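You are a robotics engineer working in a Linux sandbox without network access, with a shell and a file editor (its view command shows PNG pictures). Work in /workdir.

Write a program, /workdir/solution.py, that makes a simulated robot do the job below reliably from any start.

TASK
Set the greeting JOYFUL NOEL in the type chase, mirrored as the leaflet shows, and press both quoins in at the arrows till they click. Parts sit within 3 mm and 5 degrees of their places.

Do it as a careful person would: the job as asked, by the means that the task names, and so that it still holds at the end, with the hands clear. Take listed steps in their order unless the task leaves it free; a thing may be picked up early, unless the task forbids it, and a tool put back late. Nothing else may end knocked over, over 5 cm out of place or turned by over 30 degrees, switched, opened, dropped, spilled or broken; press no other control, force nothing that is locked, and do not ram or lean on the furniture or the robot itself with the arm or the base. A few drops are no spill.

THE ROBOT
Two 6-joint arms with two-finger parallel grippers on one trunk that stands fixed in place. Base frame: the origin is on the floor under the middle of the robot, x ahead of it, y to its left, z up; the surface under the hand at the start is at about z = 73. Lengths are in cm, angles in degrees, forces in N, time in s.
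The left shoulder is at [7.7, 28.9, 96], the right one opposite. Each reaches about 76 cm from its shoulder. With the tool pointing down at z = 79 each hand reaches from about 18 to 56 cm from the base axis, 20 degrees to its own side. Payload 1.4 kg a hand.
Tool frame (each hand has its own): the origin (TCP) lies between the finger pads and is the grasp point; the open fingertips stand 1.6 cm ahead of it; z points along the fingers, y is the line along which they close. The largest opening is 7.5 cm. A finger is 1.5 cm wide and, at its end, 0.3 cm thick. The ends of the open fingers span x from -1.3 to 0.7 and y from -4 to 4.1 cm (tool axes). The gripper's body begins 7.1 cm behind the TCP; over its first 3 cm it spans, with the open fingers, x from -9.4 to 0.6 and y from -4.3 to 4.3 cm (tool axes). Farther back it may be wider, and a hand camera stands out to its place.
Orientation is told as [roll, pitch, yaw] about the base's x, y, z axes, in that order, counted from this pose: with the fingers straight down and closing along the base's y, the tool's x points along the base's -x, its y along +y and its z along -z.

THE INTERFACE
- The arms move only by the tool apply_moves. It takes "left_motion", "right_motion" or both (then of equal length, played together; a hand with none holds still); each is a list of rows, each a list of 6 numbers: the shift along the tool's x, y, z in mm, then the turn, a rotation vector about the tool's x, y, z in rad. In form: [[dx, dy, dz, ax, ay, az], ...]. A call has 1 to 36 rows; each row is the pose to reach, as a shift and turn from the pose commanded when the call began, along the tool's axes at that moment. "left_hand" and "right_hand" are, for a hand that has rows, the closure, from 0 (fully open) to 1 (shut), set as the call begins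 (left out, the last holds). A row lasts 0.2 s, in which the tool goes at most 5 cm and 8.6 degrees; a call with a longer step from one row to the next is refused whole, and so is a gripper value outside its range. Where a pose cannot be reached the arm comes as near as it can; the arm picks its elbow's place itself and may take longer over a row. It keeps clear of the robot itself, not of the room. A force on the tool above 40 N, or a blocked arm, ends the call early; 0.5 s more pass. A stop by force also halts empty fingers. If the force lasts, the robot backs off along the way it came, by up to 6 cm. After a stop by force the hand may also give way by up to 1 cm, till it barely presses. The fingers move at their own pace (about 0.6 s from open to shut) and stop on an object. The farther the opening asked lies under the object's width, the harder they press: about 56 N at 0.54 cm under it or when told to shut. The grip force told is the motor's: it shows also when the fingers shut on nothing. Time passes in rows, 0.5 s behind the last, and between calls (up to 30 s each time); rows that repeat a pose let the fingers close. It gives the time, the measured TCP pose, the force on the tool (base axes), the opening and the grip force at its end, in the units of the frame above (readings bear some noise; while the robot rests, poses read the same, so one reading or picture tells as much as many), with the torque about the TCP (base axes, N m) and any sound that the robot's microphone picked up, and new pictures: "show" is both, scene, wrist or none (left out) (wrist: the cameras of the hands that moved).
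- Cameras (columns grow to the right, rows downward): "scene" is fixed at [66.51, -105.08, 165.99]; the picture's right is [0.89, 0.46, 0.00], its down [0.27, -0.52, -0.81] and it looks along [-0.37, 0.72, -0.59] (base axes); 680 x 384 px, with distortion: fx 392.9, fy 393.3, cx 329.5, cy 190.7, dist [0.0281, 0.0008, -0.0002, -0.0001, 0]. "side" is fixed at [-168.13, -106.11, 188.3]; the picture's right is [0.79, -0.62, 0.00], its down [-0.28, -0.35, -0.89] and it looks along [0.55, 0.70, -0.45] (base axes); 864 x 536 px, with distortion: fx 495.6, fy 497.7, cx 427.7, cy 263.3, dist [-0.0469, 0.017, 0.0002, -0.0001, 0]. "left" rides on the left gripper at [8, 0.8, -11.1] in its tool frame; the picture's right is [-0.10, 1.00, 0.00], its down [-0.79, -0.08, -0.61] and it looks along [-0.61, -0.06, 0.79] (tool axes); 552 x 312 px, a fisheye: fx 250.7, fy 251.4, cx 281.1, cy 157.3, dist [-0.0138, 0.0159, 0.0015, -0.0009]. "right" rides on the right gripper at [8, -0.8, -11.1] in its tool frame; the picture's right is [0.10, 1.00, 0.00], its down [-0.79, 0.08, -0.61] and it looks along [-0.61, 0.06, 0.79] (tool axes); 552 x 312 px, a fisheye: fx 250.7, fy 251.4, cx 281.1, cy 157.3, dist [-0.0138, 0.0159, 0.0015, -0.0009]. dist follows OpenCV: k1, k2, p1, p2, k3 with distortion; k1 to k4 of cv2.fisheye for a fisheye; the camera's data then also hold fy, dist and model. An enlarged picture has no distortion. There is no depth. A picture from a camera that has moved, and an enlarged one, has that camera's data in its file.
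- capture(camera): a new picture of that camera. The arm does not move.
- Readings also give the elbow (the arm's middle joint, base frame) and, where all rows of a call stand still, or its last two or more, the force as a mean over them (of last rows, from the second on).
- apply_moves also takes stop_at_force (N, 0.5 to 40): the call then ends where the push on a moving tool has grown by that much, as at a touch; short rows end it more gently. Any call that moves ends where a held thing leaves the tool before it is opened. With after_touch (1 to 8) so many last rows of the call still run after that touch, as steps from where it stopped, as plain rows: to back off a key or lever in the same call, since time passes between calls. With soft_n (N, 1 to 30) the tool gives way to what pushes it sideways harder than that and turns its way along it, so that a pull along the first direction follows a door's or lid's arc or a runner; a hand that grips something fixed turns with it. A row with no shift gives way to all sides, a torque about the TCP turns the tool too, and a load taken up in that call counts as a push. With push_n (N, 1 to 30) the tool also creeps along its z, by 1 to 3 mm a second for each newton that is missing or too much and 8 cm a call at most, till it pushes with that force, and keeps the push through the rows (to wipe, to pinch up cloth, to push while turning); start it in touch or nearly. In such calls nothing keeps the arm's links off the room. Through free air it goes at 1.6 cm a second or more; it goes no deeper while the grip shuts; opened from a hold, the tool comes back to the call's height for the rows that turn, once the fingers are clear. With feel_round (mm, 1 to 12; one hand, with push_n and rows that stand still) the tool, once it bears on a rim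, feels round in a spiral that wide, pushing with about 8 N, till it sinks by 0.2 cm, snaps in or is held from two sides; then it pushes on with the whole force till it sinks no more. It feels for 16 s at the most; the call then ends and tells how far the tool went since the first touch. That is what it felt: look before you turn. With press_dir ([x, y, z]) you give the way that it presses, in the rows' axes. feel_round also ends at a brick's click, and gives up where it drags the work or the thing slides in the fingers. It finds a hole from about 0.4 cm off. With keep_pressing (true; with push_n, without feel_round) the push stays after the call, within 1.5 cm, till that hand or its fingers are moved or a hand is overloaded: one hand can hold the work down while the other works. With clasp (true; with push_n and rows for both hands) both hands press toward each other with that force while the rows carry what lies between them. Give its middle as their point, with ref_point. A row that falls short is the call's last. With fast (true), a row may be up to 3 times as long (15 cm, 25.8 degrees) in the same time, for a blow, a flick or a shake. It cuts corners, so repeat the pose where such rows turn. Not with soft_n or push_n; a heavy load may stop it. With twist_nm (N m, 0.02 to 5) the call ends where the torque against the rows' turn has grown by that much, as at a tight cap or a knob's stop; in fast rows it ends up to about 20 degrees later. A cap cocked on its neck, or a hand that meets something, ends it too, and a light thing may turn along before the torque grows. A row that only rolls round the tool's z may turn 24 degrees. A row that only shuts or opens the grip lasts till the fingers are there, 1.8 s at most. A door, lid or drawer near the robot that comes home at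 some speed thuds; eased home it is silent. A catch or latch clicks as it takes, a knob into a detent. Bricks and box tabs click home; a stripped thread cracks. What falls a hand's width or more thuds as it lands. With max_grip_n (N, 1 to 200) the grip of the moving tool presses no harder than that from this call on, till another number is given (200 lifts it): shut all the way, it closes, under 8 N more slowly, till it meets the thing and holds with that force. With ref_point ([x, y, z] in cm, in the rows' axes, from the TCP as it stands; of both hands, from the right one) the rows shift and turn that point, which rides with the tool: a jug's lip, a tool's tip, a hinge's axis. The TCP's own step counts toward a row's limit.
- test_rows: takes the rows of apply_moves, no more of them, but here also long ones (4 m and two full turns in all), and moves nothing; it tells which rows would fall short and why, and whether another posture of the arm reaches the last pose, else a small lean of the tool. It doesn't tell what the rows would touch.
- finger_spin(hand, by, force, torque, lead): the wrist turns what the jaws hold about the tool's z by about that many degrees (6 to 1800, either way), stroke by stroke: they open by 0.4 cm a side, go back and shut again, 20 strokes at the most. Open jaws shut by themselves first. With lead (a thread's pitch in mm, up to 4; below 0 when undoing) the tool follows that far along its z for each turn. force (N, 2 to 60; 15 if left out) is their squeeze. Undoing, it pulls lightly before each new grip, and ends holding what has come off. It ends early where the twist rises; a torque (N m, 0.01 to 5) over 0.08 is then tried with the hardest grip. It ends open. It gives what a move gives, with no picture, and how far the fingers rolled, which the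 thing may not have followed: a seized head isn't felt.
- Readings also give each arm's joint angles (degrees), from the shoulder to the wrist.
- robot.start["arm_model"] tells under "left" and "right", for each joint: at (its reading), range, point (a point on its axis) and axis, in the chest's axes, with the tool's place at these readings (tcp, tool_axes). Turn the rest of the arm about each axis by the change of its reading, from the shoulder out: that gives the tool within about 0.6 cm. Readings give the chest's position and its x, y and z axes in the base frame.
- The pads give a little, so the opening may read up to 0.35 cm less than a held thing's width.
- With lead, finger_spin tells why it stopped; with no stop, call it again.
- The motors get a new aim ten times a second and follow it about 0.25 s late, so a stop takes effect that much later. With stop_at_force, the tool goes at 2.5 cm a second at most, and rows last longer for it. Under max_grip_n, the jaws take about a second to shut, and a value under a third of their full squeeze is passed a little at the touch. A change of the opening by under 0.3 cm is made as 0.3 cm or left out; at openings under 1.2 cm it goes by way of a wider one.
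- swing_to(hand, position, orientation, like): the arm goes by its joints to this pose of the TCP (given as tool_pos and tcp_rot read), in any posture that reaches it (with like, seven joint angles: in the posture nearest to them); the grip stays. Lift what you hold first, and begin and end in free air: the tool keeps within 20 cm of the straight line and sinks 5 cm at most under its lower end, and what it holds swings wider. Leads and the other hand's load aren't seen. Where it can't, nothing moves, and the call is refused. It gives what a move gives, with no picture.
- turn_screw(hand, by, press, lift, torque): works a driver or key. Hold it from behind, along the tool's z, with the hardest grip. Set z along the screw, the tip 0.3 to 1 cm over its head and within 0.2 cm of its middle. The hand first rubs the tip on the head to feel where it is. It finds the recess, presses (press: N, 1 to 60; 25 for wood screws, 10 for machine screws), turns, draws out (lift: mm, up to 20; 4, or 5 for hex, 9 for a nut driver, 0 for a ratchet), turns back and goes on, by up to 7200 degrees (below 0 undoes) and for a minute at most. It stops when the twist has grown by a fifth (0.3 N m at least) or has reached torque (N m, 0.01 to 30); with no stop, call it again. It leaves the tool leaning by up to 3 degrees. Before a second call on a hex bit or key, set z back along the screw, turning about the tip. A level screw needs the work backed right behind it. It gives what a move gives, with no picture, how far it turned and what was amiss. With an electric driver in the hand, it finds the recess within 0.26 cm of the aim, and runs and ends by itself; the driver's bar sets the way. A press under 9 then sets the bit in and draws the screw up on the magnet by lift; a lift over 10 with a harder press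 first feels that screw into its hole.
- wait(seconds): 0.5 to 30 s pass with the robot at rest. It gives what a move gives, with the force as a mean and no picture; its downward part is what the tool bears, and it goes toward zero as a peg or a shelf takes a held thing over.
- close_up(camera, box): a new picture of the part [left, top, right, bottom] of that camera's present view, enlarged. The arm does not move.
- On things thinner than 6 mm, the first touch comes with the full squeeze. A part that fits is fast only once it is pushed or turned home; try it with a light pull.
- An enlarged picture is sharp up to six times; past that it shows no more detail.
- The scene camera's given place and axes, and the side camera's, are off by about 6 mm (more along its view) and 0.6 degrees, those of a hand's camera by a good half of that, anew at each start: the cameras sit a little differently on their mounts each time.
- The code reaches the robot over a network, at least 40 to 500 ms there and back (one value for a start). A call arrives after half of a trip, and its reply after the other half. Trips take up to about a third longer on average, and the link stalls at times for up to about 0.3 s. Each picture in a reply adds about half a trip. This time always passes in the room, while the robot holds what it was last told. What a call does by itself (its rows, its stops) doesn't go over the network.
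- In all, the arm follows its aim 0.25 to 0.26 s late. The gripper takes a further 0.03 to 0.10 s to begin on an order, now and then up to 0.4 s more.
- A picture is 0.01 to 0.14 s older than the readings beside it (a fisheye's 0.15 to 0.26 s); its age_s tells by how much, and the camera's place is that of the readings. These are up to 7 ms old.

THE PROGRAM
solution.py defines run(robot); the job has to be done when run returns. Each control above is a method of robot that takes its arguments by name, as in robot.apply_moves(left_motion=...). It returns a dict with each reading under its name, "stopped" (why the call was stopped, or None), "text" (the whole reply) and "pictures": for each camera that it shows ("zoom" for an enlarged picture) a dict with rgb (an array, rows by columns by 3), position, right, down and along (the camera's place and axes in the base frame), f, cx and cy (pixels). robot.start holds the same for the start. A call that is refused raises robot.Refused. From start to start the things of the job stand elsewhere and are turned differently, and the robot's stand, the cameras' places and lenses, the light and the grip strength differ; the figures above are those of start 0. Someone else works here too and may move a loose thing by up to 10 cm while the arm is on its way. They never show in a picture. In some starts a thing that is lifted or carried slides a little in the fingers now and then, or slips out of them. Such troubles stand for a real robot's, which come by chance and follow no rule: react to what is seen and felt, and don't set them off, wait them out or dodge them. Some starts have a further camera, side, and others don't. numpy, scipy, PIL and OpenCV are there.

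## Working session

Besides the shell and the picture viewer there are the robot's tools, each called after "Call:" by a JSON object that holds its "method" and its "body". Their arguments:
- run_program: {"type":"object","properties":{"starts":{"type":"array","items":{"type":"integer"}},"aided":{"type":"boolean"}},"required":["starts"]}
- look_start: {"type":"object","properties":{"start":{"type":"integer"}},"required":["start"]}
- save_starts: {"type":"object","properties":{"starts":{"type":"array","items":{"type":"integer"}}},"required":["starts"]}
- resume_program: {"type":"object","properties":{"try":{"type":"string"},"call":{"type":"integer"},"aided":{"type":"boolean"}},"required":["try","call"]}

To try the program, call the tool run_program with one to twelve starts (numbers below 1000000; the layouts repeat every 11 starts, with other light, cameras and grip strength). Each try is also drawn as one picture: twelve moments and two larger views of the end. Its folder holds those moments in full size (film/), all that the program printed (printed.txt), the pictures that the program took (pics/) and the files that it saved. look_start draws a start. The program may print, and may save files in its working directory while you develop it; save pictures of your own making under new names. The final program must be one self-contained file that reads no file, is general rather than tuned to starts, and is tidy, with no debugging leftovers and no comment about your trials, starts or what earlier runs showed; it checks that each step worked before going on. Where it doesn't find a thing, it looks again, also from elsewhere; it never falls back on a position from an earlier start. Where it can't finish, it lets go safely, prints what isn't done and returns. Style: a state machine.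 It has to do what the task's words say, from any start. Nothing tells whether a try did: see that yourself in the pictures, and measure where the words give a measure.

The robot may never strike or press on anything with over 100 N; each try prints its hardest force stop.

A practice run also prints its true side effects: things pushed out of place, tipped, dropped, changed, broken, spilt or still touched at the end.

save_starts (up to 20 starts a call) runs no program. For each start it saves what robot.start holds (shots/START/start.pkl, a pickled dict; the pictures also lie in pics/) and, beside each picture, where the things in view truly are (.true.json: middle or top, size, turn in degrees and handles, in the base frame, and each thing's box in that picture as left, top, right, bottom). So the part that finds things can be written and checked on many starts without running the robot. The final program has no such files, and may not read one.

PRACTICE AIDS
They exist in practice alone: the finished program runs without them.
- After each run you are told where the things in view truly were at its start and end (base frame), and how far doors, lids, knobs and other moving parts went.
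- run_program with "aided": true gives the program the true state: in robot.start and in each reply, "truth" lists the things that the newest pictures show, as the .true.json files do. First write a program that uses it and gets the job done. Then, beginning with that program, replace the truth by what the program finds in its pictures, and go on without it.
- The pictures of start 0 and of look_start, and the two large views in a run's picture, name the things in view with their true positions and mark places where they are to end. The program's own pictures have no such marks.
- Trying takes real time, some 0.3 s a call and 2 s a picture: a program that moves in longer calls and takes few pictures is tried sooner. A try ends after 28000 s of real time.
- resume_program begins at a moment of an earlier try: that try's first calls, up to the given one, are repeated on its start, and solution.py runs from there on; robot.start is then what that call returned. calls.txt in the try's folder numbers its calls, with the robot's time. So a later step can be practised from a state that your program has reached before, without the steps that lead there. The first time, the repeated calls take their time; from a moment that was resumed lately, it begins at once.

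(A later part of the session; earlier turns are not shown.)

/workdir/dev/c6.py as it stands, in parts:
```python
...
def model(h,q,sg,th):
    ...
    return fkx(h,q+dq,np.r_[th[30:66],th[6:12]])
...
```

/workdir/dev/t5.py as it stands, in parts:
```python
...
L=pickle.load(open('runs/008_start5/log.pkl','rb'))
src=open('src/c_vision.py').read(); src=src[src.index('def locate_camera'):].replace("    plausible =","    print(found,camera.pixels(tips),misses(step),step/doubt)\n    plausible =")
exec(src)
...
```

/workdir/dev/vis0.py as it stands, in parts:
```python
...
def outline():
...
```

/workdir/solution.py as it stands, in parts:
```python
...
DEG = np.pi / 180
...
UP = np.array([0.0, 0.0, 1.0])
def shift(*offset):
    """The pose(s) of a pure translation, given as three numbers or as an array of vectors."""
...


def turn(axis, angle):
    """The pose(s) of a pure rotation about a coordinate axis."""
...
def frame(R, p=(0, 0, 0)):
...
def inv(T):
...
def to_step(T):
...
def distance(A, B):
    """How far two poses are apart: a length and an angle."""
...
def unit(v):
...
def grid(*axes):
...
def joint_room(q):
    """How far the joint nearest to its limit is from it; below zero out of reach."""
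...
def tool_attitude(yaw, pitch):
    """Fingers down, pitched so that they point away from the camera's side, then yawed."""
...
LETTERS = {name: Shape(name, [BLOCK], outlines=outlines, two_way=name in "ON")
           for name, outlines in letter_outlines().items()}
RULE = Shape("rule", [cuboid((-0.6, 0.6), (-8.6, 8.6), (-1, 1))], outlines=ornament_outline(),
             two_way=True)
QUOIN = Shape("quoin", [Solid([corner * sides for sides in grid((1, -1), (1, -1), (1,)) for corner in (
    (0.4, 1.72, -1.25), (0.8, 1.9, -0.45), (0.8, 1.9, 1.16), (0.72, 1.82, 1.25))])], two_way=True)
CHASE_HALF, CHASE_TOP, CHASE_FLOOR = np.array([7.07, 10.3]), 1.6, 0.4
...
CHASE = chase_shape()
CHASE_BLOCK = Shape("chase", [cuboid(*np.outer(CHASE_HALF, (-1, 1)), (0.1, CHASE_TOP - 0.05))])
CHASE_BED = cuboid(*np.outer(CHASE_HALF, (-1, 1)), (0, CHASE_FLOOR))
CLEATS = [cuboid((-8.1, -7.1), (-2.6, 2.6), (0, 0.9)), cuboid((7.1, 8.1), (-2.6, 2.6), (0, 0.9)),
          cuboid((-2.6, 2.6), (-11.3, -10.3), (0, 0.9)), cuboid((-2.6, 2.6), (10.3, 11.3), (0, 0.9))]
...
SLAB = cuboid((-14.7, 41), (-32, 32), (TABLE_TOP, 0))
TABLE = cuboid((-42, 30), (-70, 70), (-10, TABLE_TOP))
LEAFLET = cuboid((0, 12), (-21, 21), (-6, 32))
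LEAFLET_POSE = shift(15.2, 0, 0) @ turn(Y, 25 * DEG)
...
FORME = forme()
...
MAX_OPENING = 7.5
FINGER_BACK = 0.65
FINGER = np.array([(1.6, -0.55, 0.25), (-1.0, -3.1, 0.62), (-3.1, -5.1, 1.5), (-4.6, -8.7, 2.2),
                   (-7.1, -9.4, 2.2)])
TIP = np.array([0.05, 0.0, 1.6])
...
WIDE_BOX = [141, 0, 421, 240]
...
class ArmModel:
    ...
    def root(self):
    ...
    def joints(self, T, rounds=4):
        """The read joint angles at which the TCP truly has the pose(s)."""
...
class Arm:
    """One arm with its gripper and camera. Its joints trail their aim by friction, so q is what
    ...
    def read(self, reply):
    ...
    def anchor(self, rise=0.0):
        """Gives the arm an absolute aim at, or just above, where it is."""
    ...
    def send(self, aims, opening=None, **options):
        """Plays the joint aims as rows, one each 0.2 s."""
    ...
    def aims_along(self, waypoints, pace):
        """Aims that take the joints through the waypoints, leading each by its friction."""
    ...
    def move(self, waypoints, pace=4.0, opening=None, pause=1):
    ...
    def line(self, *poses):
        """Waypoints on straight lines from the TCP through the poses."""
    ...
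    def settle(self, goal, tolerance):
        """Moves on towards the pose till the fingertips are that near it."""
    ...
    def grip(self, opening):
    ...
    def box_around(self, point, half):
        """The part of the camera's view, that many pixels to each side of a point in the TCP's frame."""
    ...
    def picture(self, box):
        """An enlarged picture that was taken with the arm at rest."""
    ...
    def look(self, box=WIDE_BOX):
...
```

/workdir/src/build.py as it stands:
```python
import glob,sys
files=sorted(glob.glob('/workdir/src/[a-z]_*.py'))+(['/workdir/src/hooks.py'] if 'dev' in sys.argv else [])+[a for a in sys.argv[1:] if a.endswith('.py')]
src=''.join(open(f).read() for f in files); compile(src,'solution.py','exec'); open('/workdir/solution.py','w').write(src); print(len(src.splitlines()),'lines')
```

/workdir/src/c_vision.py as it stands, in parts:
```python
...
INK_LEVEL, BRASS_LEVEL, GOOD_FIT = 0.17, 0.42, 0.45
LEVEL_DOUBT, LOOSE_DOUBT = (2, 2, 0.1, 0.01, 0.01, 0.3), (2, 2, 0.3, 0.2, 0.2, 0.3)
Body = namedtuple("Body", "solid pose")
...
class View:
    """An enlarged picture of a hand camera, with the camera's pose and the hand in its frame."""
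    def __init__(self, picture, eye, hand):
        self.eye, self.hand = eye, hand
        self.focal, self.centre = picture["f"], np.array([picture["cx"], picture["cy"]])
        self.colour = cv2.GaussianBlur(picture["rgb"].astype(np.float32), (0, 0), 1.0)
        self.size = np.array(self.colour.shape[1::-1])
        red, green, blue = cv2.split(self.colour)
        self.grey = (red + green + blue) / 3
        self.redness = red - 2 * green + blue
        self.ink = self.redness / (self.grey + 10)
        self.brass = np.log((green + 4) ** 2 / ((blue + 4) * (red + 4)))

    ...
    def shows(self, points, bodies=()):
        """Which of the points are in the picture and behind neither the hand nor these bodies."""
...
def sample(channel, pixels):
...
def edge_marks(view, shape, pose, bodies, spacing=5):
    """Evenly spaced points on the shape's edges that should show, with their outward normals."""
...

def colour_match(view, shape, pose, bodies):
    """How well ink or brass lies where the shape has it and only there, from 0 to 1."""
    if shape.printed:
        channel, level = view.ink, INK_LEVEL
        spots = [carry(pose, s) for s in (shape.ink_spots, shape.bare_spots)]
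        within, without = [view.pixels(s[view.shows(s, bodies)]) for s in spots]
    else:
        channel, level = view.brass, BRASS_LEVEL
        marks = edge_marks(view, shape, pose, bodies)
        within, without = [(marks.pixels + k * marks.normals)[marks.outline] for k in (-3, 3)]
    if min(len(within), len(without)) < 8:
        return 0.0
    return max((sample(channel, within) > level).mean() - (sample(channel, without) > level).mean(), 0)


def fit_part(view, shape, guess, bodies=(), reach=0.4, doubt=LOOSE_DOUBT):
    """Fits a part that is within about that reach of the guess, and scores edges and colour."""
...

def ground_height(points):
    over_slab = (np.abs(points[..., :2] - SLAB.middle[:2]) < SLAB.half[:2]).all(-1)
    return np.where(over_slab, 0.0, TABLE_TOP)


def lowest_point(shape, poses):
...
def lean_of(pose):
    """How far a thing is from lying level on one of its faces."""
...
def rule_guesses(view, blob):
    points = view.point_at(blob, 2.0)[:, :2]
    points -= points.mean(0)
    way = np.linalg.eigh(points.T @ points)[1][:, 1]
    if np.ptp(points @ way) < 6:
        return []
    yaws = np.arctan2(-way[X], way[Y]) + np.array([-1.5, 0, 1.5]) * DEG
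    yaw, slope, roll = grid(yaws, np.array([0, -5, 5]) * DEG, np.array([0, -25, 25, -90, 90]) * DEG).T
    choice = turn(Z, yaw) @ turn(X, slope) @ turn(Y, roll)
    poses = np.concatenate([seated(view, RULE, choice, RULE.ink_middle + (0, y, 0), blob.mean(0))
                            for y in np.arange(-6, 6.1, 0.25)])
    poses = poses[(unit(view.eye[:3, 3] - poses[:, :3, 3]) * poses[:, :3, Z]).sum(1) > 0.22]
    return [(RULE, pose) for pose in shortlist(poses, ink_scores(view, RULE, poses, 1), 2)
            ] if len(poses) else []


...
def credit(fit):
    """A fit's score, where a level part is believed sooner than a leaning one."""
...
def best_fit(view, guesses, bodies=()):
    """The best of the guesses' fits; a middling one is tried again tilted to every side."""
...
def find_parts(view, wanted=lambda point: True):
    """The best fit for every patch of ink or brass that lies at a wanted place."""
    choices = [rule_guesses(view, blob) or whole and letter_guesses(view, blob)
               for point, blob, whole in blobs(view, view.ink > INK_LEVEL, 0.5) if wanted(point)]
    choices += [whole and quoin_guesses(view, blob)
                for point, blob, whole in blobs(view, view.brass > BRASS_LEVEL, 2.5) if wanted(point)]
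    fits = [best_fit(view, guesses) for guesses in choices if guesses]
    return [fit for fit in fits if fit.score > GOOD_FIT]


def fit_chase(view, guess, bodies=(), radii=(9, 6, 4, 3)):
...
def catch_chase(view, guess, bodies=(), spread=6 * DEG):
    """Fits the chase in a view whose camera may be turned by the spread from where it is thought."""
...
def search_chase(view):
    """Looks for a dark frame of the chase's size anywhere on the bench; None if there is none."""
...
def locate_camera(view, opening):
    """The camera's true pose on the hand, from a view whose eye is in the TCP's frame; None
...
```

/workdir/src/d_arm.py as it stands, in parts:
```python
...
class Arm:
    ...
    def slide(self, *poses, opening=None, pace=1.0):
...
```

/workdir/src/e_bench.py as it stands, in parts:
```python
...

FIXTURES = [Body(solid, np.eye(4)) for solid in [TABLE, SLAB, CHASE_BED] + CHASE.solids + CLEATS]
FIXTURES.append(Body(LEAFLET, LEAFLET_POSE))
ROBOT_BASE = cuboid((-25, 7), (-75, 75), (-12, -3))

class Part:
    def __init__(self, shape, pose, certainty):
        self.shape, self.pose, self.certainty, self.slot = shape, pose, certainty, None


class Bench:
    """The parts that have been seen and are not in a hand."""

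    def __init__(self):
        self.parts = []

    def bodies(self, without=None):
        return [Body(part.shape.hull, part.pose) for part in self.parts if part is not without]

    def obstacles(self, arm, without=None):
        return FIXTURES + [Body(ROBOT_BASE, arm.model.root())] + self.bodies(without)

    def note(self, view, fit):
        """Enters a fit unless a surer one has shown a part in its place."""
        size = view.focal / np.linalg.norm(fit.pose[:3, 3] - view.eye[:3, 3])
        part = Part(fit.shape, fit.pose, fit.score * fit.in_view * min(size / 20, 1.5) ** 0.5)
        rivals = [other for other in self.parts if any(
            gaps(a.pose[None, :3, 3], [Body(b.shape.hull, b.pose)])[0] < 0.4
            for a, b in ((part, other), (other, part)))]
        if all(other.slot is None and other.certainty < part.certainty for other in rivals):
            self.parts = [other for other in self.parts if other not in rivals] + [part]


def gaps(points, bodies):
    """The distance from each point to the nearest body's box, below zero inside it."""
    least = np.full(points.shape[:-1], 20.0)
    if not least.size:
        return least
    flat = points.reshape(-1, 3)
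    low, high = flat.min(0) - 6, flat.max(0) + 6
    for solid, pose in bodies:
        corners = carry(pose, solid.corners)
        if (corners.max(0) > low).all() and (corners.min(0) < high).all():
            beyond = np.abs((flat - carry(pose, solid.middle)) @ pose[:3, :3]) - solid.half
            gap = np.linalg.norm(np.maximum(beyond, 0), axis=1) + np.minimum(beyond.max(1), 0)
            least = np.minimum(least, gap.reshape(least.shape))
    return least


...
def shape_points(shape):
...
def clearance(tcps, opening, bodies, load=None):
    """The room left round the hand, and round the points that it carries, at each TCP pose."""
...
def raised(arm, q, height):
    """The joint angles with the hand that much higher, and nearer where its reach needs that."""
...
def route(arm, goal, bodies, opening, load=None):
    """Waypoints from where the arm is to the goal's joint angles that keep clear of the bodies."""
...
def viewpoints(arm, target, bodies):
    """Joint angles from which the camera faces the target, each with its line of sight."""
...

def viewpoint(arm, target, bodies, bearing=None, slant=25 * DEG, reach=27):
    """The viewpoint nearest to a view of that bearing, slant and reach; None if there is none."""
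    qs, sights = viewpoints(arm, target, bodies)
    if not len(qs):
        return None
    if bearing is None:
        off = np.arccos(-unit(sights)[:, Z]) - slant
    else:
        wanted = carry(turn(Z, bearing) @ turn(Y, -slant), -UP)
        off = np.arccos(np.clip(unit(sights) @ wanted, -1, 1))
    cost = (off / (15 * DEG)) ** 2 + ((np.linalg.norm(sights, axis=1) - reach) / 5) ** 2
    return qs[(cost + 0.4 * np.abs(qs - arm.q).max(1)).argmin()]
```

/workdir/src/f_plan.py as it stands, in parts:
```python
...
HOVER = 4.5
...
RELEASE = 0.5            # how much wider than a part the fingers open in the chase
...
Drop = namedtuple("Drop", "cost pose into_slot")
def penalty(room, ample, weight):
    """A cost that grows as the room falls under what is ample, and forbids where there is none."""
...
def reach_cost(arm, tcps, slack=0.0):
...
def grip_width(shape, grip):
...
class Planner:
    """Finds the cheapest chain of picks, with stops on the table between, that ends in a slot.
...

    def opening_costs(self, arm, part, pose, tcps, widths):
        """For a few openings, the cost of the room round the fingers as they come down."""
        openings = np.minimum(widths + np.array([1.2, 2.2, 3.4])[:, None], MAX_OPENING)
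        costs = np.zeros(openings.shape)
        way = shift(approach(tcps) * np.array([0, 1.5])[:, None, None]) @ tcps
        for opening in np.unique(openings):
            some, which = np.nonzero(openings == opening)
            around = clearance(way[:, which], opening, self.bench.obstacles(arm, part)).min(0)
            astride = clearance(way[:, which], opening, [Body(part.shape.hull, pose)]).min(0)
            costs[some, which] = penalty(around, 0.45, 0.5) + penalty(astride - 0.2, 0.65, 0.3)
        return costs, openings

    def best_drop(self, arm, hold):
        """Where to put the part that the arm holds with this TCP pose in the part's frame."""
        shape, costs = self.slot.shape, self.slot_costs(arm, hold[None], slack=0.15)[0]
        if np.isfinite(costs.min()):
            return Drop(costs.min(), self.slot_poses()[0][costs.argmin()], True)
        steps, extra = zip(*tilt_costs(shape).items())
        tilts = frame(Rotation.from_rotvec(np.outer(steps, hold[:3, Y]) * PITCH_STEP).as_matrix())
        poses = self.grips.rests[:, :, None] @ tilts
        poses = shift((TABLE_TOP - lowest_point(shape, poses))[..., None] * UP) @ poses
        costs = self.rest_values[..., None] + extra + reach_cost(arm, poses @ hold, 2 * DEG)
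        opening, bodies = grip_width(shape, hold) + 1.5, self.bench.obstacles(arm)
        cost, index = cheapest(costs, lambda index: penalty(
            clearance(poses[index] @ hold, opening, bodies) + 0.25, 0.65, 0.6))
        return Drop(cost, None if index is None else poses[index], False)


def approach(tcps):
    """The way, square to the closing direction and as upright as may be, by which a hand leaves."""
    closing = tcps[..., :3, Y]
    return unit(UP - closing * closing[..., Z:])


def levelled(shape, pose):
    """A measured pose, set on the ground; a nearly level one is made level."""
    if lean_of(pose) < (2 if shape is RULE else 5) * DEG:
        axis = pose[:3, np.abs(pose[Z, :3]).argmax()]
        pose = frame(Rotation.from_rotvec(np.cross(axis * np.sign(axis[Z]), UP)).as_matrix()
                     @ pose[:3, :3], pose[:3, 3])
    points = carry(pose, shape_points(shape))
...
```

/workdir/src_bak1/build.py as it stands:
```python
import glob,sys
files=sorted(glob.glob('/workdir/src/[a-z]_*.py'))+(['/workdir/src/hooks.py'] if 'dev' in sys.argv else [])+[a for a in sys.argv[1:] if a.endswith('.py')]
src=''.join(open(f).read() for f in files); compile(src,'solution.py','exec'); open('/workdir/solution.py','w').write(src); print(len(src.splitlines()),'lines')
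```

```bash
cd /workdir; python - <<'E'
s=open('src/c_vision.py').read()
s=s.replace("""        self.redness = red - 2 * green + blue
        self.ink = self.redness / (self.grey + 10)
""","""        self.ink = (red - 2 * green + blue) / (self.grey + 10)
""")
s=s.replace('''def colour_match(view, shape, pose, bodies):
    """How well ink or brass lies where the shape has it and only there, from 0 to 1."""
    if shape.printed:
''','''def faces(view, pose):
    """Whether a part's printing face is turned to the camera."""
    return (unit(view.eye[:3, 3] - pose[..., :3, 3]) * pose[..., :3, Z]).sum(-1) > 0.27


def exposure(view, shape, pose, bodies):
    """The share of a part's ink, or of its brass, that should show."""
    if shape.printed and not faces(view, pose):
        return 0.0
    return view.shows(carry(pose, shape.ink_spots if shape.printed else shape.corners), bodies).mean()


def colour_match(view, shape, pose, bodies):
    """How well ink or brass lies where the shape has it and only there, from 0 to 1. Of a block
    that is seen from behind, it is how well its outline parts two colours."""
    if shape.printed and not faces(view, pose):
        marks = edge_marks(view, shape, pose, bodies)
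        if marks.outline.sum() < 8:
            return 0.0
        within, without = [sample(view.colour, (marks.pixels + k * marks.normals)[marks.outline]) + 10
                           for k in (-3, 3)]
        return (np.linalg.norm(np.log(within / without), axis=1) > 0.12).mean()
    if shape.printed:
''')
s=s.replace("    poses = poses[(unit(view.eye[:3, 3] - poses[:, :3, 3]) * poses[:, :3, Z]).sum(1) > 0.22]\n","    poses = poses[faces(view, poses)]\n")
s=s.replace('''def ground_height(points):''','''def track(view, shape, guess, bodies=(), doubt=LOOSE_DOUBT):
    """Fits a part that is within about a centimetre of the guess."""
    best = fit_part(view, shape, guess, bodies, 0.3, doubt)
    for offset in grid((0, -0.6, 0.6), (0, -0.6, 0.6), (0,)):
        if best.score < 0.7:
            fit = fit_part(view, shape, view.eye @ shift(offset) @ inv(view.eye) @ guess, bodies, 0.6, doubt)
            best = max(best, fit, key=lambda f: f.score)
    return best


def ground_height(points):''')
s=s.replace("""    fits = [best_fit(view, guesses) for guesses in choices if guesses]
    return [fit for fit in fits if fit.score > GOOD_FIT]""","""    fits = [best_fit(view, guesses) for guesses in choices if guesses]
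    return [fit for fit in fits if fit.score > GOOD_FIT and exposure(view, fit.shape, fit.pose, ()) > 0]""")
open('src/c_vision.py','w').write(s)

s=open('src/e_bench.py').read()
old=s[s.index("class Part:"):s.index("def gaps(")]
new='''class Part:
    def __init__(self, shape, pose, certainty):
        self.shape, self.pose, self.certainty = shape, pose, certainty
        self.slot, self.inspected, self.failures = None, False, 0

    def gap(self, point):
        return gaps(np.array([point]), [Body(self.shape.hull, self.pose)])[0]


class Bench:
    """The parts that have been seen and are not in a hand."""

    def __init__(self):
        self.parts = []

    def loose(self, shape=None):
        return [part for part in self.parts if part.slot is None and shape in (None, part.shape)]

    def in_slot(self, slot):
        return next((part for part in self.parts if part.slot is slot), None)

    def missing(self):
        return Counter(slot.shape for slot in FORME) - Counter(part.shape for part in self.parts)

    def remove(self, part):
        self.parts = [other for other in self.parts if other is not part]

    def bodies(self, without=None):
        return [Body(part.shape.hull, part.pose) for part in self.parts if part is not without]

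    def obstacles(self, arm, without=None):
        return FIXTURES + [Body(ROBOT_BASE, arm.model.root())] + self.bodies(without)

    def update(self, view):
        """Follows the loose parts that should show in the view, and enters new ones."""
        known, fits = [part for part in self.parts if part.slot], []
        for part in self.loose():
            others = self.bodies(part) + [Body(CHASE_BLOCK.hull, np.eye(4))] * over_chase(view.eye, part)
            if exposure(view, part.shape, part.pose, others) > 0.85 and scale_at(view, part.pose) > 10:
                fit = track(view, part.shape, part.pose, others)
                if fit.score > GOOD_FIT:
                    fits.append(fit)
                elif fit.score < 0.15:
                    part.certainty *= 0.3
                if fit.score > 0.8 and (part.shape.printed or part.inspected):
                    known.append(part)
        self.parts = [part for part in self.parts if part.slot or part.certainty > 0.12]
        for fit in fits + find_parts(view, lambda point: all(part.gap(point) > 0.8 for part in known)):
            self.note(view, fit)

    def note(self, view, fit):
        """Enters a fit unless a surer one has shown a part in its place."""
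        new = Part(fit.shape, fit.pose, credit(fit) * fit.in_view * min(scale_at(view, fit.pose) / 25, 1.5) ** 0.5)
        rivals = [old for old in self.parts if min(old.gap(new.pose[:3, 3]), new.gap(old.pose[:3, 3])) < 0.4]
        if all(old.slot is None and old.certainty < new.certainty for old in rivals):
            same = [old for old in rivals if old.shape is new.shape]
            if same:
                same[0].pose, same[0].certainty, new = new.pose, new.certainty, same[0]
            self.parts = [old for old in self.parts if old not in rivals] + [new]


def over_chase(eye, part):
    return bool((np.abs(part.pose[:2, 3]) > CHASE_HALF).any())


def scale_at(view, pose):
    """Pixels to the centimetre."""
    return view.focal / np.linalg.norm(pose[:3, 3] - view.eye[:3, 3])


'''
s=s.replace(old,new)
s=s.replace("""            others = self.bodies(part) + [Body(CHASE_BLOCK.hull, np.eye(4))] * over_chase(view.eye, part)
""","""            others = self.bodies(part) + BARS
""")
s=s.replace('''def over_chase(eye, part):
    return bool((np.abs(part.pose[:2, 3]) > CHASE_HALF).any())


''','')
s=s.replace("""FIXTURES = [Body(solid, np.eye(4)) for solid in [TABLE, SLAB, CHASE_BED] + CHASE.solids + CLEATS]
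FIXTURES.append(Body(LEAFLET, LEAFLET_POSE))""","""BARS = [Body(solid, np.eye(4)) for solid in CHASE.solids]
FIXTURES = BARS + [Body(solid, np.eye(4)) for solid in [TABLE, SLAB, CHASE_BED] + CLEATS]
FIXTURES.append(Body(LEAFLET, LEAFLET_POSE))""")
open('src/e_bench.py','w').write(s)

s=open('src/f_plan.py').read()
s=s.replace('''def approach(tcps):''','''    def best_poke(self, part, point, yaws, force):
        """The arm and TCP pose with which shut fingertips best stand at the point, beside or on
        a part, and push with that force."""
        yaw, pitch = grid(yaws, np.arange(-30, 51, 5) * DEG).T
        attitudes = tool_attitude(yaw, pitch)
        corners = carry(attitudes, [(FINGER_BACK, 0, TIP[Z]), (FINGER[0, 1], 0, TIP[Z])])
        lowest = corners.mean(1) + np.clip(pitch / (20 * DEG), -1, 1)[:, None] * (corners[:, 0] - corners[:, 1]) / 2
        lowest[:, Z] = corners[..., Z].min(1)
        tcps, choices = shift(point - lowest) @ attitudes, []
        for arm in self.arms:
            costs = reach_cost(arm, tcps) + penalty(clearance(tcps, 0, self.bench.obstacles(arm, part)) + 0.2, 0.3, 0.5)
            for k in np.flatnonzero(np.isfinite(costs)):
                q = arm.model.joints(tcps[k])
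                aim = arm.pushing(q, force)
                cost = costs[k] + 2 * np.abs(aim - q).max() + 0.15 * np.abs(q - arm.q).max() + 0.5 * abs(pitch[k])
                choices.append((cost + penalty(joint_room(aim), DEG, 0), arm, tcps[k]))
        return min(choices, key=lambda choice: choice[0], default=(np.inf, None, None))


def above(tcp, height=HOVER):
    return shift(approach(tcp) * height) @ tcp


def approach(tcps):''').replace('''        return Drop(cost, None if index is None else poses[index], False)


    def best_poke''','''        return Drop(cost, None if index is None else poses[index], False)

    def best_poke''')
open('src/f_plan.py','w').write(s)
E
cat > src/g_job.py <<'E'

# ------------------------------------------------------------------------------------- the job

FIRST_GUESS = shift(55, 0, 74)
PARKED = np.array([55, 15, 85, 65, 0, 0]) * DEG
HELD_DOUBT = (0.5, 0.06, 0.5, 0.02, 0.2, 0.02)
PRESS_FORCES = (14, 22, 29, 35)
MOST_PICKS, MOST_POKES = 12, 5

# Where to look for parts on the left of the bench: x, y, bearing and slant of the line of sight.
SURVEY = [(-13, 6, 0, 32), (-12, 26, 10, 32), (-8, 33, -80, 32), (6, 28, -20, 32), (10, 14, -30, 32),
          (-12, 18, -70, 32)]
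SEARCH = [(x, y, bearing, 48) for bearing in (0, -80, 80, 180) for x in (-17, -4, 9, -28)
          for y in (0, 14, 28, 42)]


class Eyes:
    """Moves the arms from view to view, one at a time, and keeps the bench's record."""

    def __init__(self, robot):
        self.bench, self.active = Bench(), None
        self.arms = [Arm(robot, name, FIRST_GUESS) for name in ("left", "right")]

    def travel(self, arm, goal, opening=None, load=None):
        if self.active not in (arm, None):
            self.park(self.active)
        self.active = arm
        width = max(arm.opening, opening or 0)
        arm.move(route(arm, goal, self.bench.obstacles(arm), width, load), opening=opening, pause=2)

    def park(self, arm):
        self.travel(arm, PARKED * (arm.side, 1, 1, 1, 1, 1))
        self.active = None

    def find_fingers(self, arm):
        for swing in (25, 0, 45, -20):
            self.travel(arm, np.array([swing * arm.side, 12, 122, 62, 0, 0]) * DEG, MAX_OPENING)
            view = View(arm.picture(arm.box_around(TIP, 88)), arm.read_mount, [])
            mount = locate_camera(view, arm.opening)
            if mount is not None:
                arm.mount = mount
                return True
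        return False

    def find_chase(self, arm):
        for x, y in ((0, 0), (0, 12), (0, -12), (-12, 0), (-12, 20), (-12, -20), (8, 20), (8, -20)):
            goal = viewpoint(arm, np.array([x, y, 0]), self.bench.obstacles(arm), reach=34)[1]
            if goal is not None:
                self.travel(arm, goal)
                view = arm.look()
                chase = search_chase(view)
                if chase:
                    arm.learn(view, chase)
                    return True
        return False

    def calibrate(self, arm):
        views = []
        for _ in range(9):
            qs, sights = viewpoints(arm, np.zeros(3), self.bench.obstacles(arm))
            qs = qs[(np.linalg.norm(sights, axis=1) > 20) & (unit(sights)[:, Z] < -0.6)]
            known = np.array([sight.q for sight in arm.model.sights] + [q for q, _ in views])
            novelty = np.linalg.norm((qs[:, None] - known) * (1, 1, 1, 1, 1, 0.5), axis=2).min(1)
            self.travel(arm, qs[np.abs(novelty - 0.5 * len(arm.model.sights)).argmin()], MAX_OPENING)
            view = arm.look()
            self.sight_chase(arm, view)
            views.append((arm.q, view))
            if len(arm.model.sights) >= 6:
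                break
        for q, view in views:
            view.eye = arm.model.pose(q) @ arm.mount
            self.bench.update(view)
        return len(arm.model.sights) >= 4

    def sight_chase(self, arm, view, in_hand=()):
        """Lets the arm learn from the chase where enough of it shows; then the fit is returned."""
        bodies = self.bench.bodies() + list(in_hand)
        fits = [fit_chase(view, np.eye(4), bodies)]
        if fits[0].score < 0.7 and fits[0].in_view > 0.4:
            fits.append(catch_chase(view, np.eye(4), bodies, 4 * DEG))
        chase = max(fits, key=lambda fit: fit.score)
        if chase.score > 0.55 and chase.in_view > 0.25:
            eye = inv(chase.pose) @ view.eye
            arm.learn(view, chase)
            return eye

    def look_at(self, target, bearings, slant, reach, half=None):
        """A view of the target by the arm that has the best one; None if neither has any."""
        choices = [(*viewpoint(arm, target, self.bench.obstacles(arm), bearings, slant, reach), arm)
                   for arm in self.arms]
        _, goal, arm = min(choices, key=lambda choice: choice[0] + 0.7 * (choice[2] is not self.active))
        if goal is None:
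            return None
        self.travel(arm, goal, MAX_OPENING)
        view = arm.look(arm.box_around(carry(inv(arm.tcp), target), half) if half else WIDE_BOX)
        self.sight_chase(arm, view)
        return view

    def scan(self, x, y, bearing, slant):
        view = self.look_at(np.array([x, y, 0.0]), [bearing * DEG], slant * DEG, 27)
        if view:
            self.bench.update(view)


class Job(Eyes):
    """The state machine. Each state is a method that returns the next one."""

    def __init__(self, robot):
        super().__init__(robot)
        self.planner = Planner(self.arms, self.bench)
        self.slot = self.part = self.pick = self.hold = self.drop = None
        self.picks = self.pokes = 0
        self.places, self.clicked = [], []

    def run(self):
        state = self.get_ready
        while state:
            try:
                state = state()
            except Interrupted:
                state = self.recover

    def get_ready(self):
        for arm in self.arms:
            arm.anchor(1.0)
            self.park(arm)
        for arm in list(self.arms):
            if self.find_fingers(arm) and self.find_chase(arm) and self.calibrate(arm):
                continue
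            self.park(arm)
            self.arms.remove(arm)
        return self.survey if self.arms else self.finish

    def survey(self):
        for side in (-1, 1):
            for x, y, bearing, slant in SURVEY:
                self.scan(x, y * side, bearing * side, slant)
        self.plan_search()
        return self.search

    def plan_search(self, near=None):
        self.places = [(x, y * side, bearing * side, slant) for x, y, bearing, slant in SEARCH
                       for side in (1, -1) if y or side > 0]
        if near is not None:
            self.places.sort(key=lambda place: np.hypot(*(near[:2] - place[:2])))
            self.places[:0] = [(*near[:2], bearing, slant)
                               for bearing, slant in ((0, 20), (80, 45), (-80, 45), (0, 50), (180, 45))]

    def search(self):
        """Looks from place after place till every part is accounted for."""
        while self.bench.missing() and self.places:
            self.scan(*self.places.pop(0))
        return self.choose

    def choose(self):
        slot = next((slot for slot in FORME if not self.bench.in_slot(slot)), None)
        if slot is None:
            return self.finish
        if slot is not self.slot:
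            self.slot, self.picks = slot, 0
        parts = self.bench.loose(slot.shape)
        if not parts or self.picks >= MOST_PICKS:
            return self.finish
        self.planner.aim(slot)
        self.pick = min(map(self.planner.best_pick, parts), key=lambda pick: pick.cost + pick.part.failures)
        self.part = self.pick.part
        if not self.part.inspected and (self.part.shape is QUOIN or self.part.certainty < 0.6
                                        or self.pick.arm is None):
            return self.inspect
        return self.take if self.pick.arm else self.finish

    def inspect(self):
        """Takes a close look at the chosen part: at its letter, or along the quoin at its taper."""
        part, before = self.part, self.part.certainty
        way = part.pose[:3, Y] if part.shape is QUOIN else -part.pose[:3, Z]
        bearing = np.arctan2(way[Y], way[X])
        bearings = [bearing, bearing + np.pi] if part.shape is QUOIN else [bearing] if way[Z] > -0.7 else None
        view = self.look_at(part.pose[:3, 3], bearings, (40 if bearings else 20) * DEG, 21,
                            120 if part.shape is RULE else 70)
        part.inspected = True
        if view:
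            part.certainty = 0.13
            self.bench.update(view)
        if part in self.bench.parts and part.certainty > 0.13 or not view:
            return self.choose
        return self.lost

    def lost(self):
        self.bench.remove(self.part)
        self.plan_search(self.part.pose[:3, 3])
        self.picks += 1
        return self.search

    def take(self):
        arm, part, shape = self.pick.arm, self.part, self.part.shape
        expected = levelled(shape, part.pose)
        self.picks += 1
        self.travel(arm, arm.model.joints(above(expected @ self.pick.grip)), MAX_OPENING)
        view = arm.look(arm.box_around(carry(inv(arm.tcp), part.pose[:3, 3]), 140 if shape is RULE else 100))
        fit = track(view, shape, expected, self.bench.bodies(part) + BARS)
        self.bench.update(view)
        if fit.score < GOOD_FIT or part not in self.bench.parts:
            return self.inspect
        part.pose = fit.pose
        tcp = levelled(shape, fit.pose, False) @ self.pick.grip
        if not self.planner.still_good(self.pick, tcp):
            return self.choose
        arm.settle(above(tcp, 2.5), 0.3, self.pick.opening)
        arm.settle(tcp, 0.12)
        arm.grip(0)
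        self.hold = self.pick.hold
        if not self.holding():
            part.failures += 1
            self.let_go(self.pick.opening)
            return self.inspect
        self.bench.remove(part)
        arm.slide(shift(0, 0, HOVER) @ arm.tcp, pace=1.5)
        return self.carry

    def holding(self):
        return self.hold is not None and -0.45 < self.active.opening - grip_width(self.part.shape, self.hold) < 0.3

    def let_go(self, opening):
        arm, self.hold = self.active, None
        arm.grip(opening)
        arm.slide(above(arm.tcp), pace=1.5)

    def carry(self):
        """Brings the part over the place where it is to go, and sees how it sits in the fingers."""
        arm, shape = self.active, self.part.shape
        for _ in range(3):
            self.drop = self.planner.best_drop(arm, self.hold)
            if self.drop.pose is None:
                return self.finish
            load = carry(inv(self.hold), shape_points(shape))
            tcp = shift(0, 0, 3.3 - lowest_point(shape, self.drop.pose)) @ self.drop.pose @ self.hold
            self.travel(arm, arm.model.joints(tcp), load=load)
            if not self.holding():
                return self.recover
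            view = arm.look(arm.box_around(load.mean(0), 140 if shape is RULE else 110))
            view.eye = arm.mount
            fit = track(view, shape, inv(self.hold), doubt=HELD_DOUBT)
            view.eye = arm.tcp @ arm.mount
            before, self.hold = self.hold, inv(fit.pose) if fit.score > 0.3 else self.hold
            if self.drop.into_slot:
                self.sight_chase(arm, view, [Body(shape.hull, arm.tcp @ fit.pose)])
            length, angle = distance(before, self.hold)
            if length < 0.5 and angle < 6 * DEG:
                break
        return self.insert if self.drop.into_slot else self.put_down

    def put_down(self):
        arm, part = self.active, self.part
        tcp = self.drop.pose @ self.hold
        arm.settle(shift(0, 0, 1.0) @ tcp, 0.3)
        arm.slide(shift(0, 0, -0.4) @ tcp, pace=0.6)
        arm.move([arm.q])
        part.pose, part.certainty = levelled(part.shape, arm.tcp @ inv(self.hold), True, 15 * DEG), 0.6
        self.bench.parts.append(part)
        self.let_go(min(grip_width(part.shape, self.hold) + 1.5, MAX_OPENING))
        return self.choose

    def insert(self):
        arm, part, shape = self.active, self.part, self.part.shape
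        goal, bottom = self.drop.pose, lowest_point(shape, self.drop.pose)
        for x, y, yaw in ((0, 0, 0), (0.22, 0, 0), (-0.22, 0, 0), (0, 0.25, 1), (0, -0.25, -1), (0.45, 0, 0),
                          (-0.45, 0, 0)):
            tcp = shift(x, y, 0) @ goal @ turn(Z, yaw * DEG) @ self.hold
            arm.settle(shift(0, 0, CHASE_TOP + 0.45 - bottom) @ tcp, 0.05)
            arm.slide(shift(0, 0, CHASE_TOP - 0.8 - bottom) @ tcp, pace=0.4)
            if carry(arm.tcp @ inv(self.hold), (0, 0, -shape.half[Z]))[Z] < max(CHASE_TOP - 0.4, bottom + 0.2):
                break
        else:
            arm.slide(shift(0, 0, 2) @ arm.tcp)
            self.picks += 1
            return self.carry if self.picks < MOST_PICKS else self.finish
        arm.slide(shift(0, 0, -0.35) @ tcp, pace=0.4)
        arm.move([arm.q])
        part.pose, part.slot, self.pokes = shift(0, goal[Y, 3] - self.slot.pose[Y, 3], 0) @ self.slot.pose, self.slot, 0
        self.bench.parts.append(part)
        self.let_go(grip_width(shape, self.hold) + RELEASE)
        return self.nudge if shape.name in LETTERS else self.check

    def nudge(self):
        """Pushes the newest block along its row against its neighbour, with shut fingertips."""
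        part, self.pokes = self.part, self.pokes + 1
        side = part.pose[Y, 3] - part.shape.half[X]
        _, arm, tcp = self.planner.best_poke(part, np.array([self.slot.pose[X, 3], side - 0.75, CHASE_TOP + 0.2]),
                                             (0, np.pi), (0, 2, 0))
        if arm is None:
            return self.finish
        self.travel(arm, arm.model.joints(above(tcp, 2.5)), 0)
        arm.settle(tcp, 0.12)
        home = shift(0, 0.4 + self.slot.pose[Y, 3] - part.pose[Y, 3], 0) @ tcp
        pushing = arm.pushing(arm.model.joints(home), (0, 1.0 + 0.5 * self.pokes, 0)) + arm.droop
        arm.send(arm.aims_along(arm.line(home), 0.4) + [pushing] * 2)
        arm.slide(shift(0, -0.6, 0) @ home, shift(0, -0.6, 3) @ home)
        part.pose = self.slot.pose
        return self.check

    def press(self):
        """Presses on the middle of the part's top: a quoin harder and harder till it clicks."""
        part, self.pokes = self.part, self.pokes + 1
        forces = PRESS_FORCES if part.shape is QUOIN else (6,)
        top = carry(part.pose, UP * (part.shape.hull.middle + part.shape.hull.half))
        _, arm, tcp = self.planner.best_poke(part, top, np.arange(0, 360, 30) * DEG, (0, 0, -max(forces)))
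        if arm is None:
            return self.finish
        self.travel(arm, arm.model.joints(above(tcp, 2.5)), 0)
        arm.settle(above(tcp, 0.6), 0.08)
        arm.slide(above(tcp, -0.4), pace=0.4)
        touch = arm.q
        for force in forces:
            aim = arm.pushing(touch, (0, 0, -force)) + arm.droop
            arm.send(list(np.linspace(arm.aim, aim, 6)[1:]) + [aim])
            if "click" in arm.reply["text"]:
                self.clicked.append(self.slot)
                break
        arm.send(list(np.linspace(arm.aim, arm.q + arm.droop, 6)[1:]))
        arm.slide(above(arm.tcp, 3))
        return self.check

    def check(self):
        """Measures the newest part against its place."""
        part, slot, shape = self.part, self.slot, self.part.shape
        view = self.look_at(slot.pose[:3, 3] * (0.6, 0.6, 1), None, 25 * DEG, 24, 110)
        fit = track(view, shape, part.pose, self.bench.bodies(part) + BARS, (0.5, 1, 0.5, 0.1, 0.1, 0.1))
        if fit.score < 0.3:
            part.slot = None
            return self.lost
        part.pose = fit.pose
        offset = fit.pose[:3, 3] - slot.pose[:3, 3]
        self.note_check(fit, offset)
        if self.pokes >= MOST_POKES:
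            return self.finish
        if shape is QUOIN:
            return self.choose if any(s is slot for s in self.clicked) else self.press
        if offset[Z] > 0.3 or lean_of(fit.pose) > 4 * DEG:
            return self.press
        if offset[Y] < -0.18 and shape is not RULE:
            return self.nudge
        part.pose = slot.pose
        return self.choose

    def note_check(self, fit, offset):
        pass

    def recover(self):
        arm = self.active
        if self.holding():
            arm.slide(shift(0, 0, 2) @ arm.tcp)
            self.picks += 1
            return self.carry if self.picks < MOST_PICKS else self.finish
        if self.hold is not None:
            self.part.pose, self.hold = arm.tcp @ inv(self.hold), None
            return self.lost
        arm.move([raised(arm, arm.q, 4)], pace=1.5)
        self.picks += 1
        return self.choose

    def finish(self):
        if self.active:
            self.park(self.active)
        undone = [slot.shape.name for slot in FORME if not self.bench.in_slot(slot)]
        print("Not set: " + ", ".join(undone) if undone else "The forme is set and locked.")


def run(robot):
    Job(robot).run()
E
python - <<'E'
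s=open('/workdir/src/e_bench.py').read()
old=s[s.index("def viewpoint(arm"):]
new='''def viewpoint(arm, target, bodies, bearings=None, slant=25 * DEG, reach=27):
    """The cost and joint angles of the viewpoint nearest to a view of one of these bearings, that
    slant and that reach."""
    qs, sights = viewpoints(arm, target, bodies)
    if not len(qs):
        return np.inf, None
    if bearings is None:
        off = np.arccos(-unit(sights)[:, Z]) - slant
    else:
        wanted = carry(turn(Z, bearings) @ turn(Y, -slant), -UP)
        off = np.arccos(np.clip(unit(sights) @ wanted.T, -1, 1)).min(1)
    costs = (off / (15 * DEG)) ** 2 + ((np.linalg.norm(sights, axis=1) - reach) / 5) ** 2
    costs += 0.4 * np.abs(qs - arm.q).max(1)
    return costs.min(), qs[costs.argmin()]
'''
s=s.replace(old,new); open('/workdir/src/e_bench.py','w').write(s)
s=open('/workdir/src/f_plan.py').read()
old=s[s.index("def levelled("):]
new='''def levelled(shape, pose, ground=True, limit=5 * DEG):
    """A measured pose, made level if it nearly is, and then set on the ground."""
    if lean_of(pose) < limit * (0.4 if shape is RULE else 1):
        axis = pose[:3, np.abs(pose[Z, :3]).argmax()]
        normal = np.cross(axis * np.sign(axis[Z]), UP)
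        pose = frame(Rotation.from_rotvec(unit(normal) * lean_of(pose)).as_matrix() @ pose[:3, :3], pose[:3, 3])
    points = carry(pose, shape_points(shape))
    sunk = (ground_height(points) - points[:, Z]).max()
    return shift(0, 0, sunk if ground and abs(sunk) < 0.6 and lean_of(pose) < DEG else 0) @ pose
'''
s=s.replace(old,new)
s=s.replace('''    def opening_costs(self''','''    def still_good(self, pick, tcp):
        """Whether a pick can be made at this TCP pose, now that its part has been seen closely."""
        room = clearance(tcp, pick.opening, self.bench.obstacles(pick.arm, pick.part))
        return room > -0.25 and joint_room(pick.arm.model.joints(tcp)) > -2 * DEG

    def opening_costs(self''')
open('/workdir/src/f_plan.py','w').write(s)
E
cat > src/hooks.py <<'E'


# ---- development hooks
import pickle, time, traceback
np.set_printoptions(linewidth=200, suppress=True, precision=2)
LOG = []
MMD = np.array([10, 10, 10, 57.3, 57.3, 57.3])
JOB = None
def trace(*a):
    with open('trace.txt', 'a') as f: print(*a, file=f)
def _wrap(cls, name, after):
    f = getattr(cls, name)
    def g(self, *a, **k):
        r = f(self, *a, **k); after(self, r, *a, **k); return r
    setattr(cls, name, g)
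def describe(shape, pose):
    return '%s(%.2f,%.2f,%.2f|%.0f t%.0f)' % (shape.name, *pose[:3, 3], np.arctan2(-pose[0, 1], pose[1, 1]) / DEG, np.arccos(np.clip(pose[2, 2], -1, 1)) / DEG)
def att(T):
    return '(%.1f,%.1f,%.1f y%.0f p%.0f r%.0f)' % (*carry(T, TIP), np.degrees(np.arctan2(-T[0, 1], T[1, 1])), np.degrees(np.arctan2(-T[2, 0], -T[2, 2])), np.degrees(np.arcsin(T[2, 1])))
def world_step(A, B):
    return np.r_[B[:3, 3] - A[:3, 3], Rotation.from_matrix(B[:3, :3] @ A[:3, :3].T).as_rotvec()] * MMD
NP = [0]
def _pic(arm, pic, box):
    NP[0] += 1
    ok, jpg = cv2.imencode('.png', pic['rgb'])
    LOG.append(dict(kind='pic', n=NP[0], arm=arm.name, q=arm.q.copy(), png=jpg, pic={k: v for k, v in pic.items() if k != 'rgb'}, opening=arm.opening, eye=arm.tcp @ arm.mount, mount=arm.mount, t=arm.reply['time'], fits=[],
                    parts=[(p.shape.name, p.pose, p.certainty, p.slot is not None) for p in JOB.bench.parts]))
_wrap(Arm, 'picture', _pic)
def lastpic(): return next(e for e in LOG[::-1] if e['kind'] == 'pic')
_send0 = Arm.send
def _send(arm, aims, opening=None, **k):
    try: _send0(arm, aims, opening, **k)
    except Interrupted as e:
        trace('   INTERRUPTED', e, 'open', arm.opening, att(arm.tcp)); raise
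    finally:
        LOG.append(dict(kind='move', arm=arm.name, q=arm.q.copy(), aims=np.array(aims), t=arm.reply['time'], state=STATE[0], tcp=arm.tcp, opening=arm.opening, text=arm.reply['text'], force=arm.reply[arm.name + '_force']))
    snd = [l for l in arm.reply['text'].splitlines() if 'sound' in l or 'click' in l or 'thud' in l]
    if snd: trace('   SOUND', snd)
    if STATE[0] in VERBOSE: trace('     move t%.1f n%d' % (arm.reply['time'], len(aims)), att(arm.tcp), 'z%.2f' % carry(arm.tcp, TIP)[2], 'w%.2f' % arm.opening, 'F', arm.reply[arm.name + '_force'], 'lag', (arm.aim - arm.q) / DEG)
Arm.send = _send
VERBOSE = ('press',)
_settle0 = Arm.settle
def _settle(arm, goal, tol, opening=None):
    n = len(LOG); _settle0(arm, goal, tol, opening)
    if STATE[0] == 'insert' or len(LOG) - n > 2: trace('   settle', len(LOG) - n, world_step(goal, arm.tcp), 'droop', arm.droop / DEG)
Arm.settle = _settle
def _slide(arm, r, *poses, **k):
    if STATE[0] in ('insert', 'put_down') and k.get('pace', 1) < 1: trace('   slide', world_step(poses[-1], arm.tcp), 'part z %.2f' % (arm.tcp @ inv(JOB.hold))[2, 3])
_wrap(Arm, 'slide', _slide)
def _grip(arm, r, opening): trace('   grip %.2f -> %.2f' % (opening, arm.opening), arm.reply[arm.name + '_grip_force'])
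_wrap(Arm, 'grip', _grip)
_learn = Arm.learn
def learn(arm, view, chase):
    before = to_step(chase.pose); eye = inv(chase.pose) @ view.eye; lastpic()['fits'].append(('chase', inv(view.eye) @ chase.pose, chase.score)); _learn(arm, view, chase)
    if STATE[0] not in ('get_ready', 'survey', 'search'): trace('   learn #%d' % NP[0], arm.name[0], 's%.2f v%.2f' % (chase.score, chase.in_view), before * MMD, '->', to_step(view.eye @ inv(eye)) * MMD)
Arm.learn = learn
_track = track
def track(view, shape, guess, *a, **k):
    import sys
    fit = _track(view, shape, guess, *a, **k)
    if sys._getframe(1).f_code.co_name != 'update':
        lastpic()['fits'].append((shape.name, inv(view.eye) @ fit.pose, fit.score)); lastpic()['guess'] = inv(view.eye) @ guess
        trace('   track #%d' % NP[0], shape.name, 's%.2f v%.2f' % (fit.score, fit.in_view), world_step(guess, fit.pose))
    return fit
def _check(job, fit, offset): trace('   CHECK', job.part.shape.name, offset * 10, 'lean %.1f' % (lean_of(fit.pose) / DEG), describe(fit.shape, fit.pose))
Job.note_check = _check
STATE = ['']
def _run(job):
    global JOB
    JOB, state = job, job.get_ready
    t0 = time.time()
    try:
        while state:
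            n = STATE[0] = state.__name__
            extra = ''
            if n == 'take': extra = '%s %s %.1f %s open %.1f' % (describe(job.part.shape, job.part.pose), job.pick.arm.name, job.pick.cost, att(job.part.pose @ job.pick.grip), job.pick.opening) + ' SKEW' * int(distance(job.pick.grip, job.pick.hold)[1] > .01)
            if n in ('insert', 'put_down'): extra = '%s %s cost %.1f' % (describe(job.part.shape, job.drop.pose), att(job.drop.pose @ job.hold), job.drop.cost)
            if n in ('inspect', 'lost'): extra = describe(job.part.shape, job.part.pose) + ' %.2f' % job.part.certainty
            if n == 'search': extra = str([s.name for s in job.bench.missing()])
            if n == 'choose' and job.slot is None: extra = ' '.join(describe(p.shape, p.pose) + '%.2f' % p.certainty for p in job.bench.parts)
            if n != 'choose' or extra: trace(n.upper(), 't%.0f #%d' % (max(a.reply['time'] for a in job.arms), NP[0]), extra)
            try: state = state()
            except Interrupted as e: state = job.recover; trace('   interrupted:', e)
    except Exception:
        trace(traceback.format_exc()); print(traceback.format_exc())
    trace('END real %.0f s, %d pictures, %d moves' % (time.time() - t0, NP[0], len(LOG) - NP[0]))
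    pickle.dump(dict(log=LOG, arms={a.name: dict(base=a.model.base, errors=a.model.errors, mount=a.mount, read_mount=a.read_mount, sights=[tuple(s) for s in a.model.sights]) for a in job.arms},
                     parts=[(p.shape.name, p.pose, p.certainty) for p in job.bench.parts]), open('log.pkl', 'wb'))
Job.run = _run
E
python src/build.py dev; python -m pyflakes solution.py 2>&1 | head
```

```text
1845 lines
python3.13: No module named pyflakes
```

Call:
{"method": "run_program", "body": {"starts": [0]}}

```text
start 0: the program ran to its end; ended at 296 s after 153 calls; force stops 0; side effects: none; picture: runs/013_start0/film.png
truly, at the start (base frame, cm): letter j type block middle [55.9, 11.5, 75.1], turned 15.0 degrees; letter o type block middle [66.3, -7.5, 75.1], turned -19.0 degrees; letter y type block middle [44.9, 13.9, 75.1], turned -12.0 degrees; letter f type block middle [39.0, -23.2, 74.9], turned -116.0 degrees; letter u type block middle [52.2, -22.5, 75.1], turned -54.0 degrees; letter l type block middle [65.5, 16.6, 75.1], turned 4.0 degrees; star type block middle [64.1, -22.3, 75.1], turned -122.0 degrees; letter n type block middle [38.8, 8.2, 74.8], turned 98.0 degrees; letter o type block middle [65.5, 1.5, 75.1], turned 7.0 degrees; letter e type block middle [43.9, 0.2, 75.1], turned 120.0 degrees; letter l type block middle [44.6, -30.1, 75.1], turned 0.0 degrees; star type block middle [42.3, -5.4, 75.1], turned -138.0 degrees; ornament rule middle [56.7, 24.5, 75.1], turned -22.0 degrees; brass quoin middle [58.1, -27.9, 74.7], turned 53.0 degrees; brass quoin middle [65.3, -34.1, 74.7], turned -22.0 degrees; type chase middle [54.7, -7.0, 74.7], turned -90.0 degrees
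truly, at the end (base frame, cm): letter j type block middle [55.9, 11.5, 75.1], turned 15.0 degrees; letter o type block middle [66.3, -7.5, 75.1], turned -19.0 degrees; letter y type block middle [44.9, 13.9, 75.1], turned -12.0 degrees; letter f type block middle [39.0, -23.2, 74.9], turned -116.0 degrees; letter u type block middle [52.2, -22.5, 75.1], turned -54.0 degrees; letter l type block middle [65.5, 16.6, 75.1], turned 4.0 degrees; star type block middle [64.1, -22.3, 75.1], turned -122.0 degrees; letter n type block middle [38.8, 8.2, 74.8], turned 98.0 degrees; letter o type block middle [65.5, 1.5, 75.1], turned 7.0 degrees; letter e type block middle [43.9, 0.2, 75.1], turned 120.0 degrees; letter l type block middle [58.4, 0.4, 75.6], turned -90.0 degrees; star type block middle [42.3, -5.4, 75.1], turned -138.0 degrees; ornament rule middle [56.7, 24.5, 75.1], turned -22.0 degrees; brass quoin middle [58.1, -27.9, 74.7], turned 53.0 degrees; brass quoin middle [65.3, -34.1, 74.7], turned -22.0 degrees
Not set: U, F, Y, O, J, quoin, rule, star, L, E, O, N, star, quoin
```

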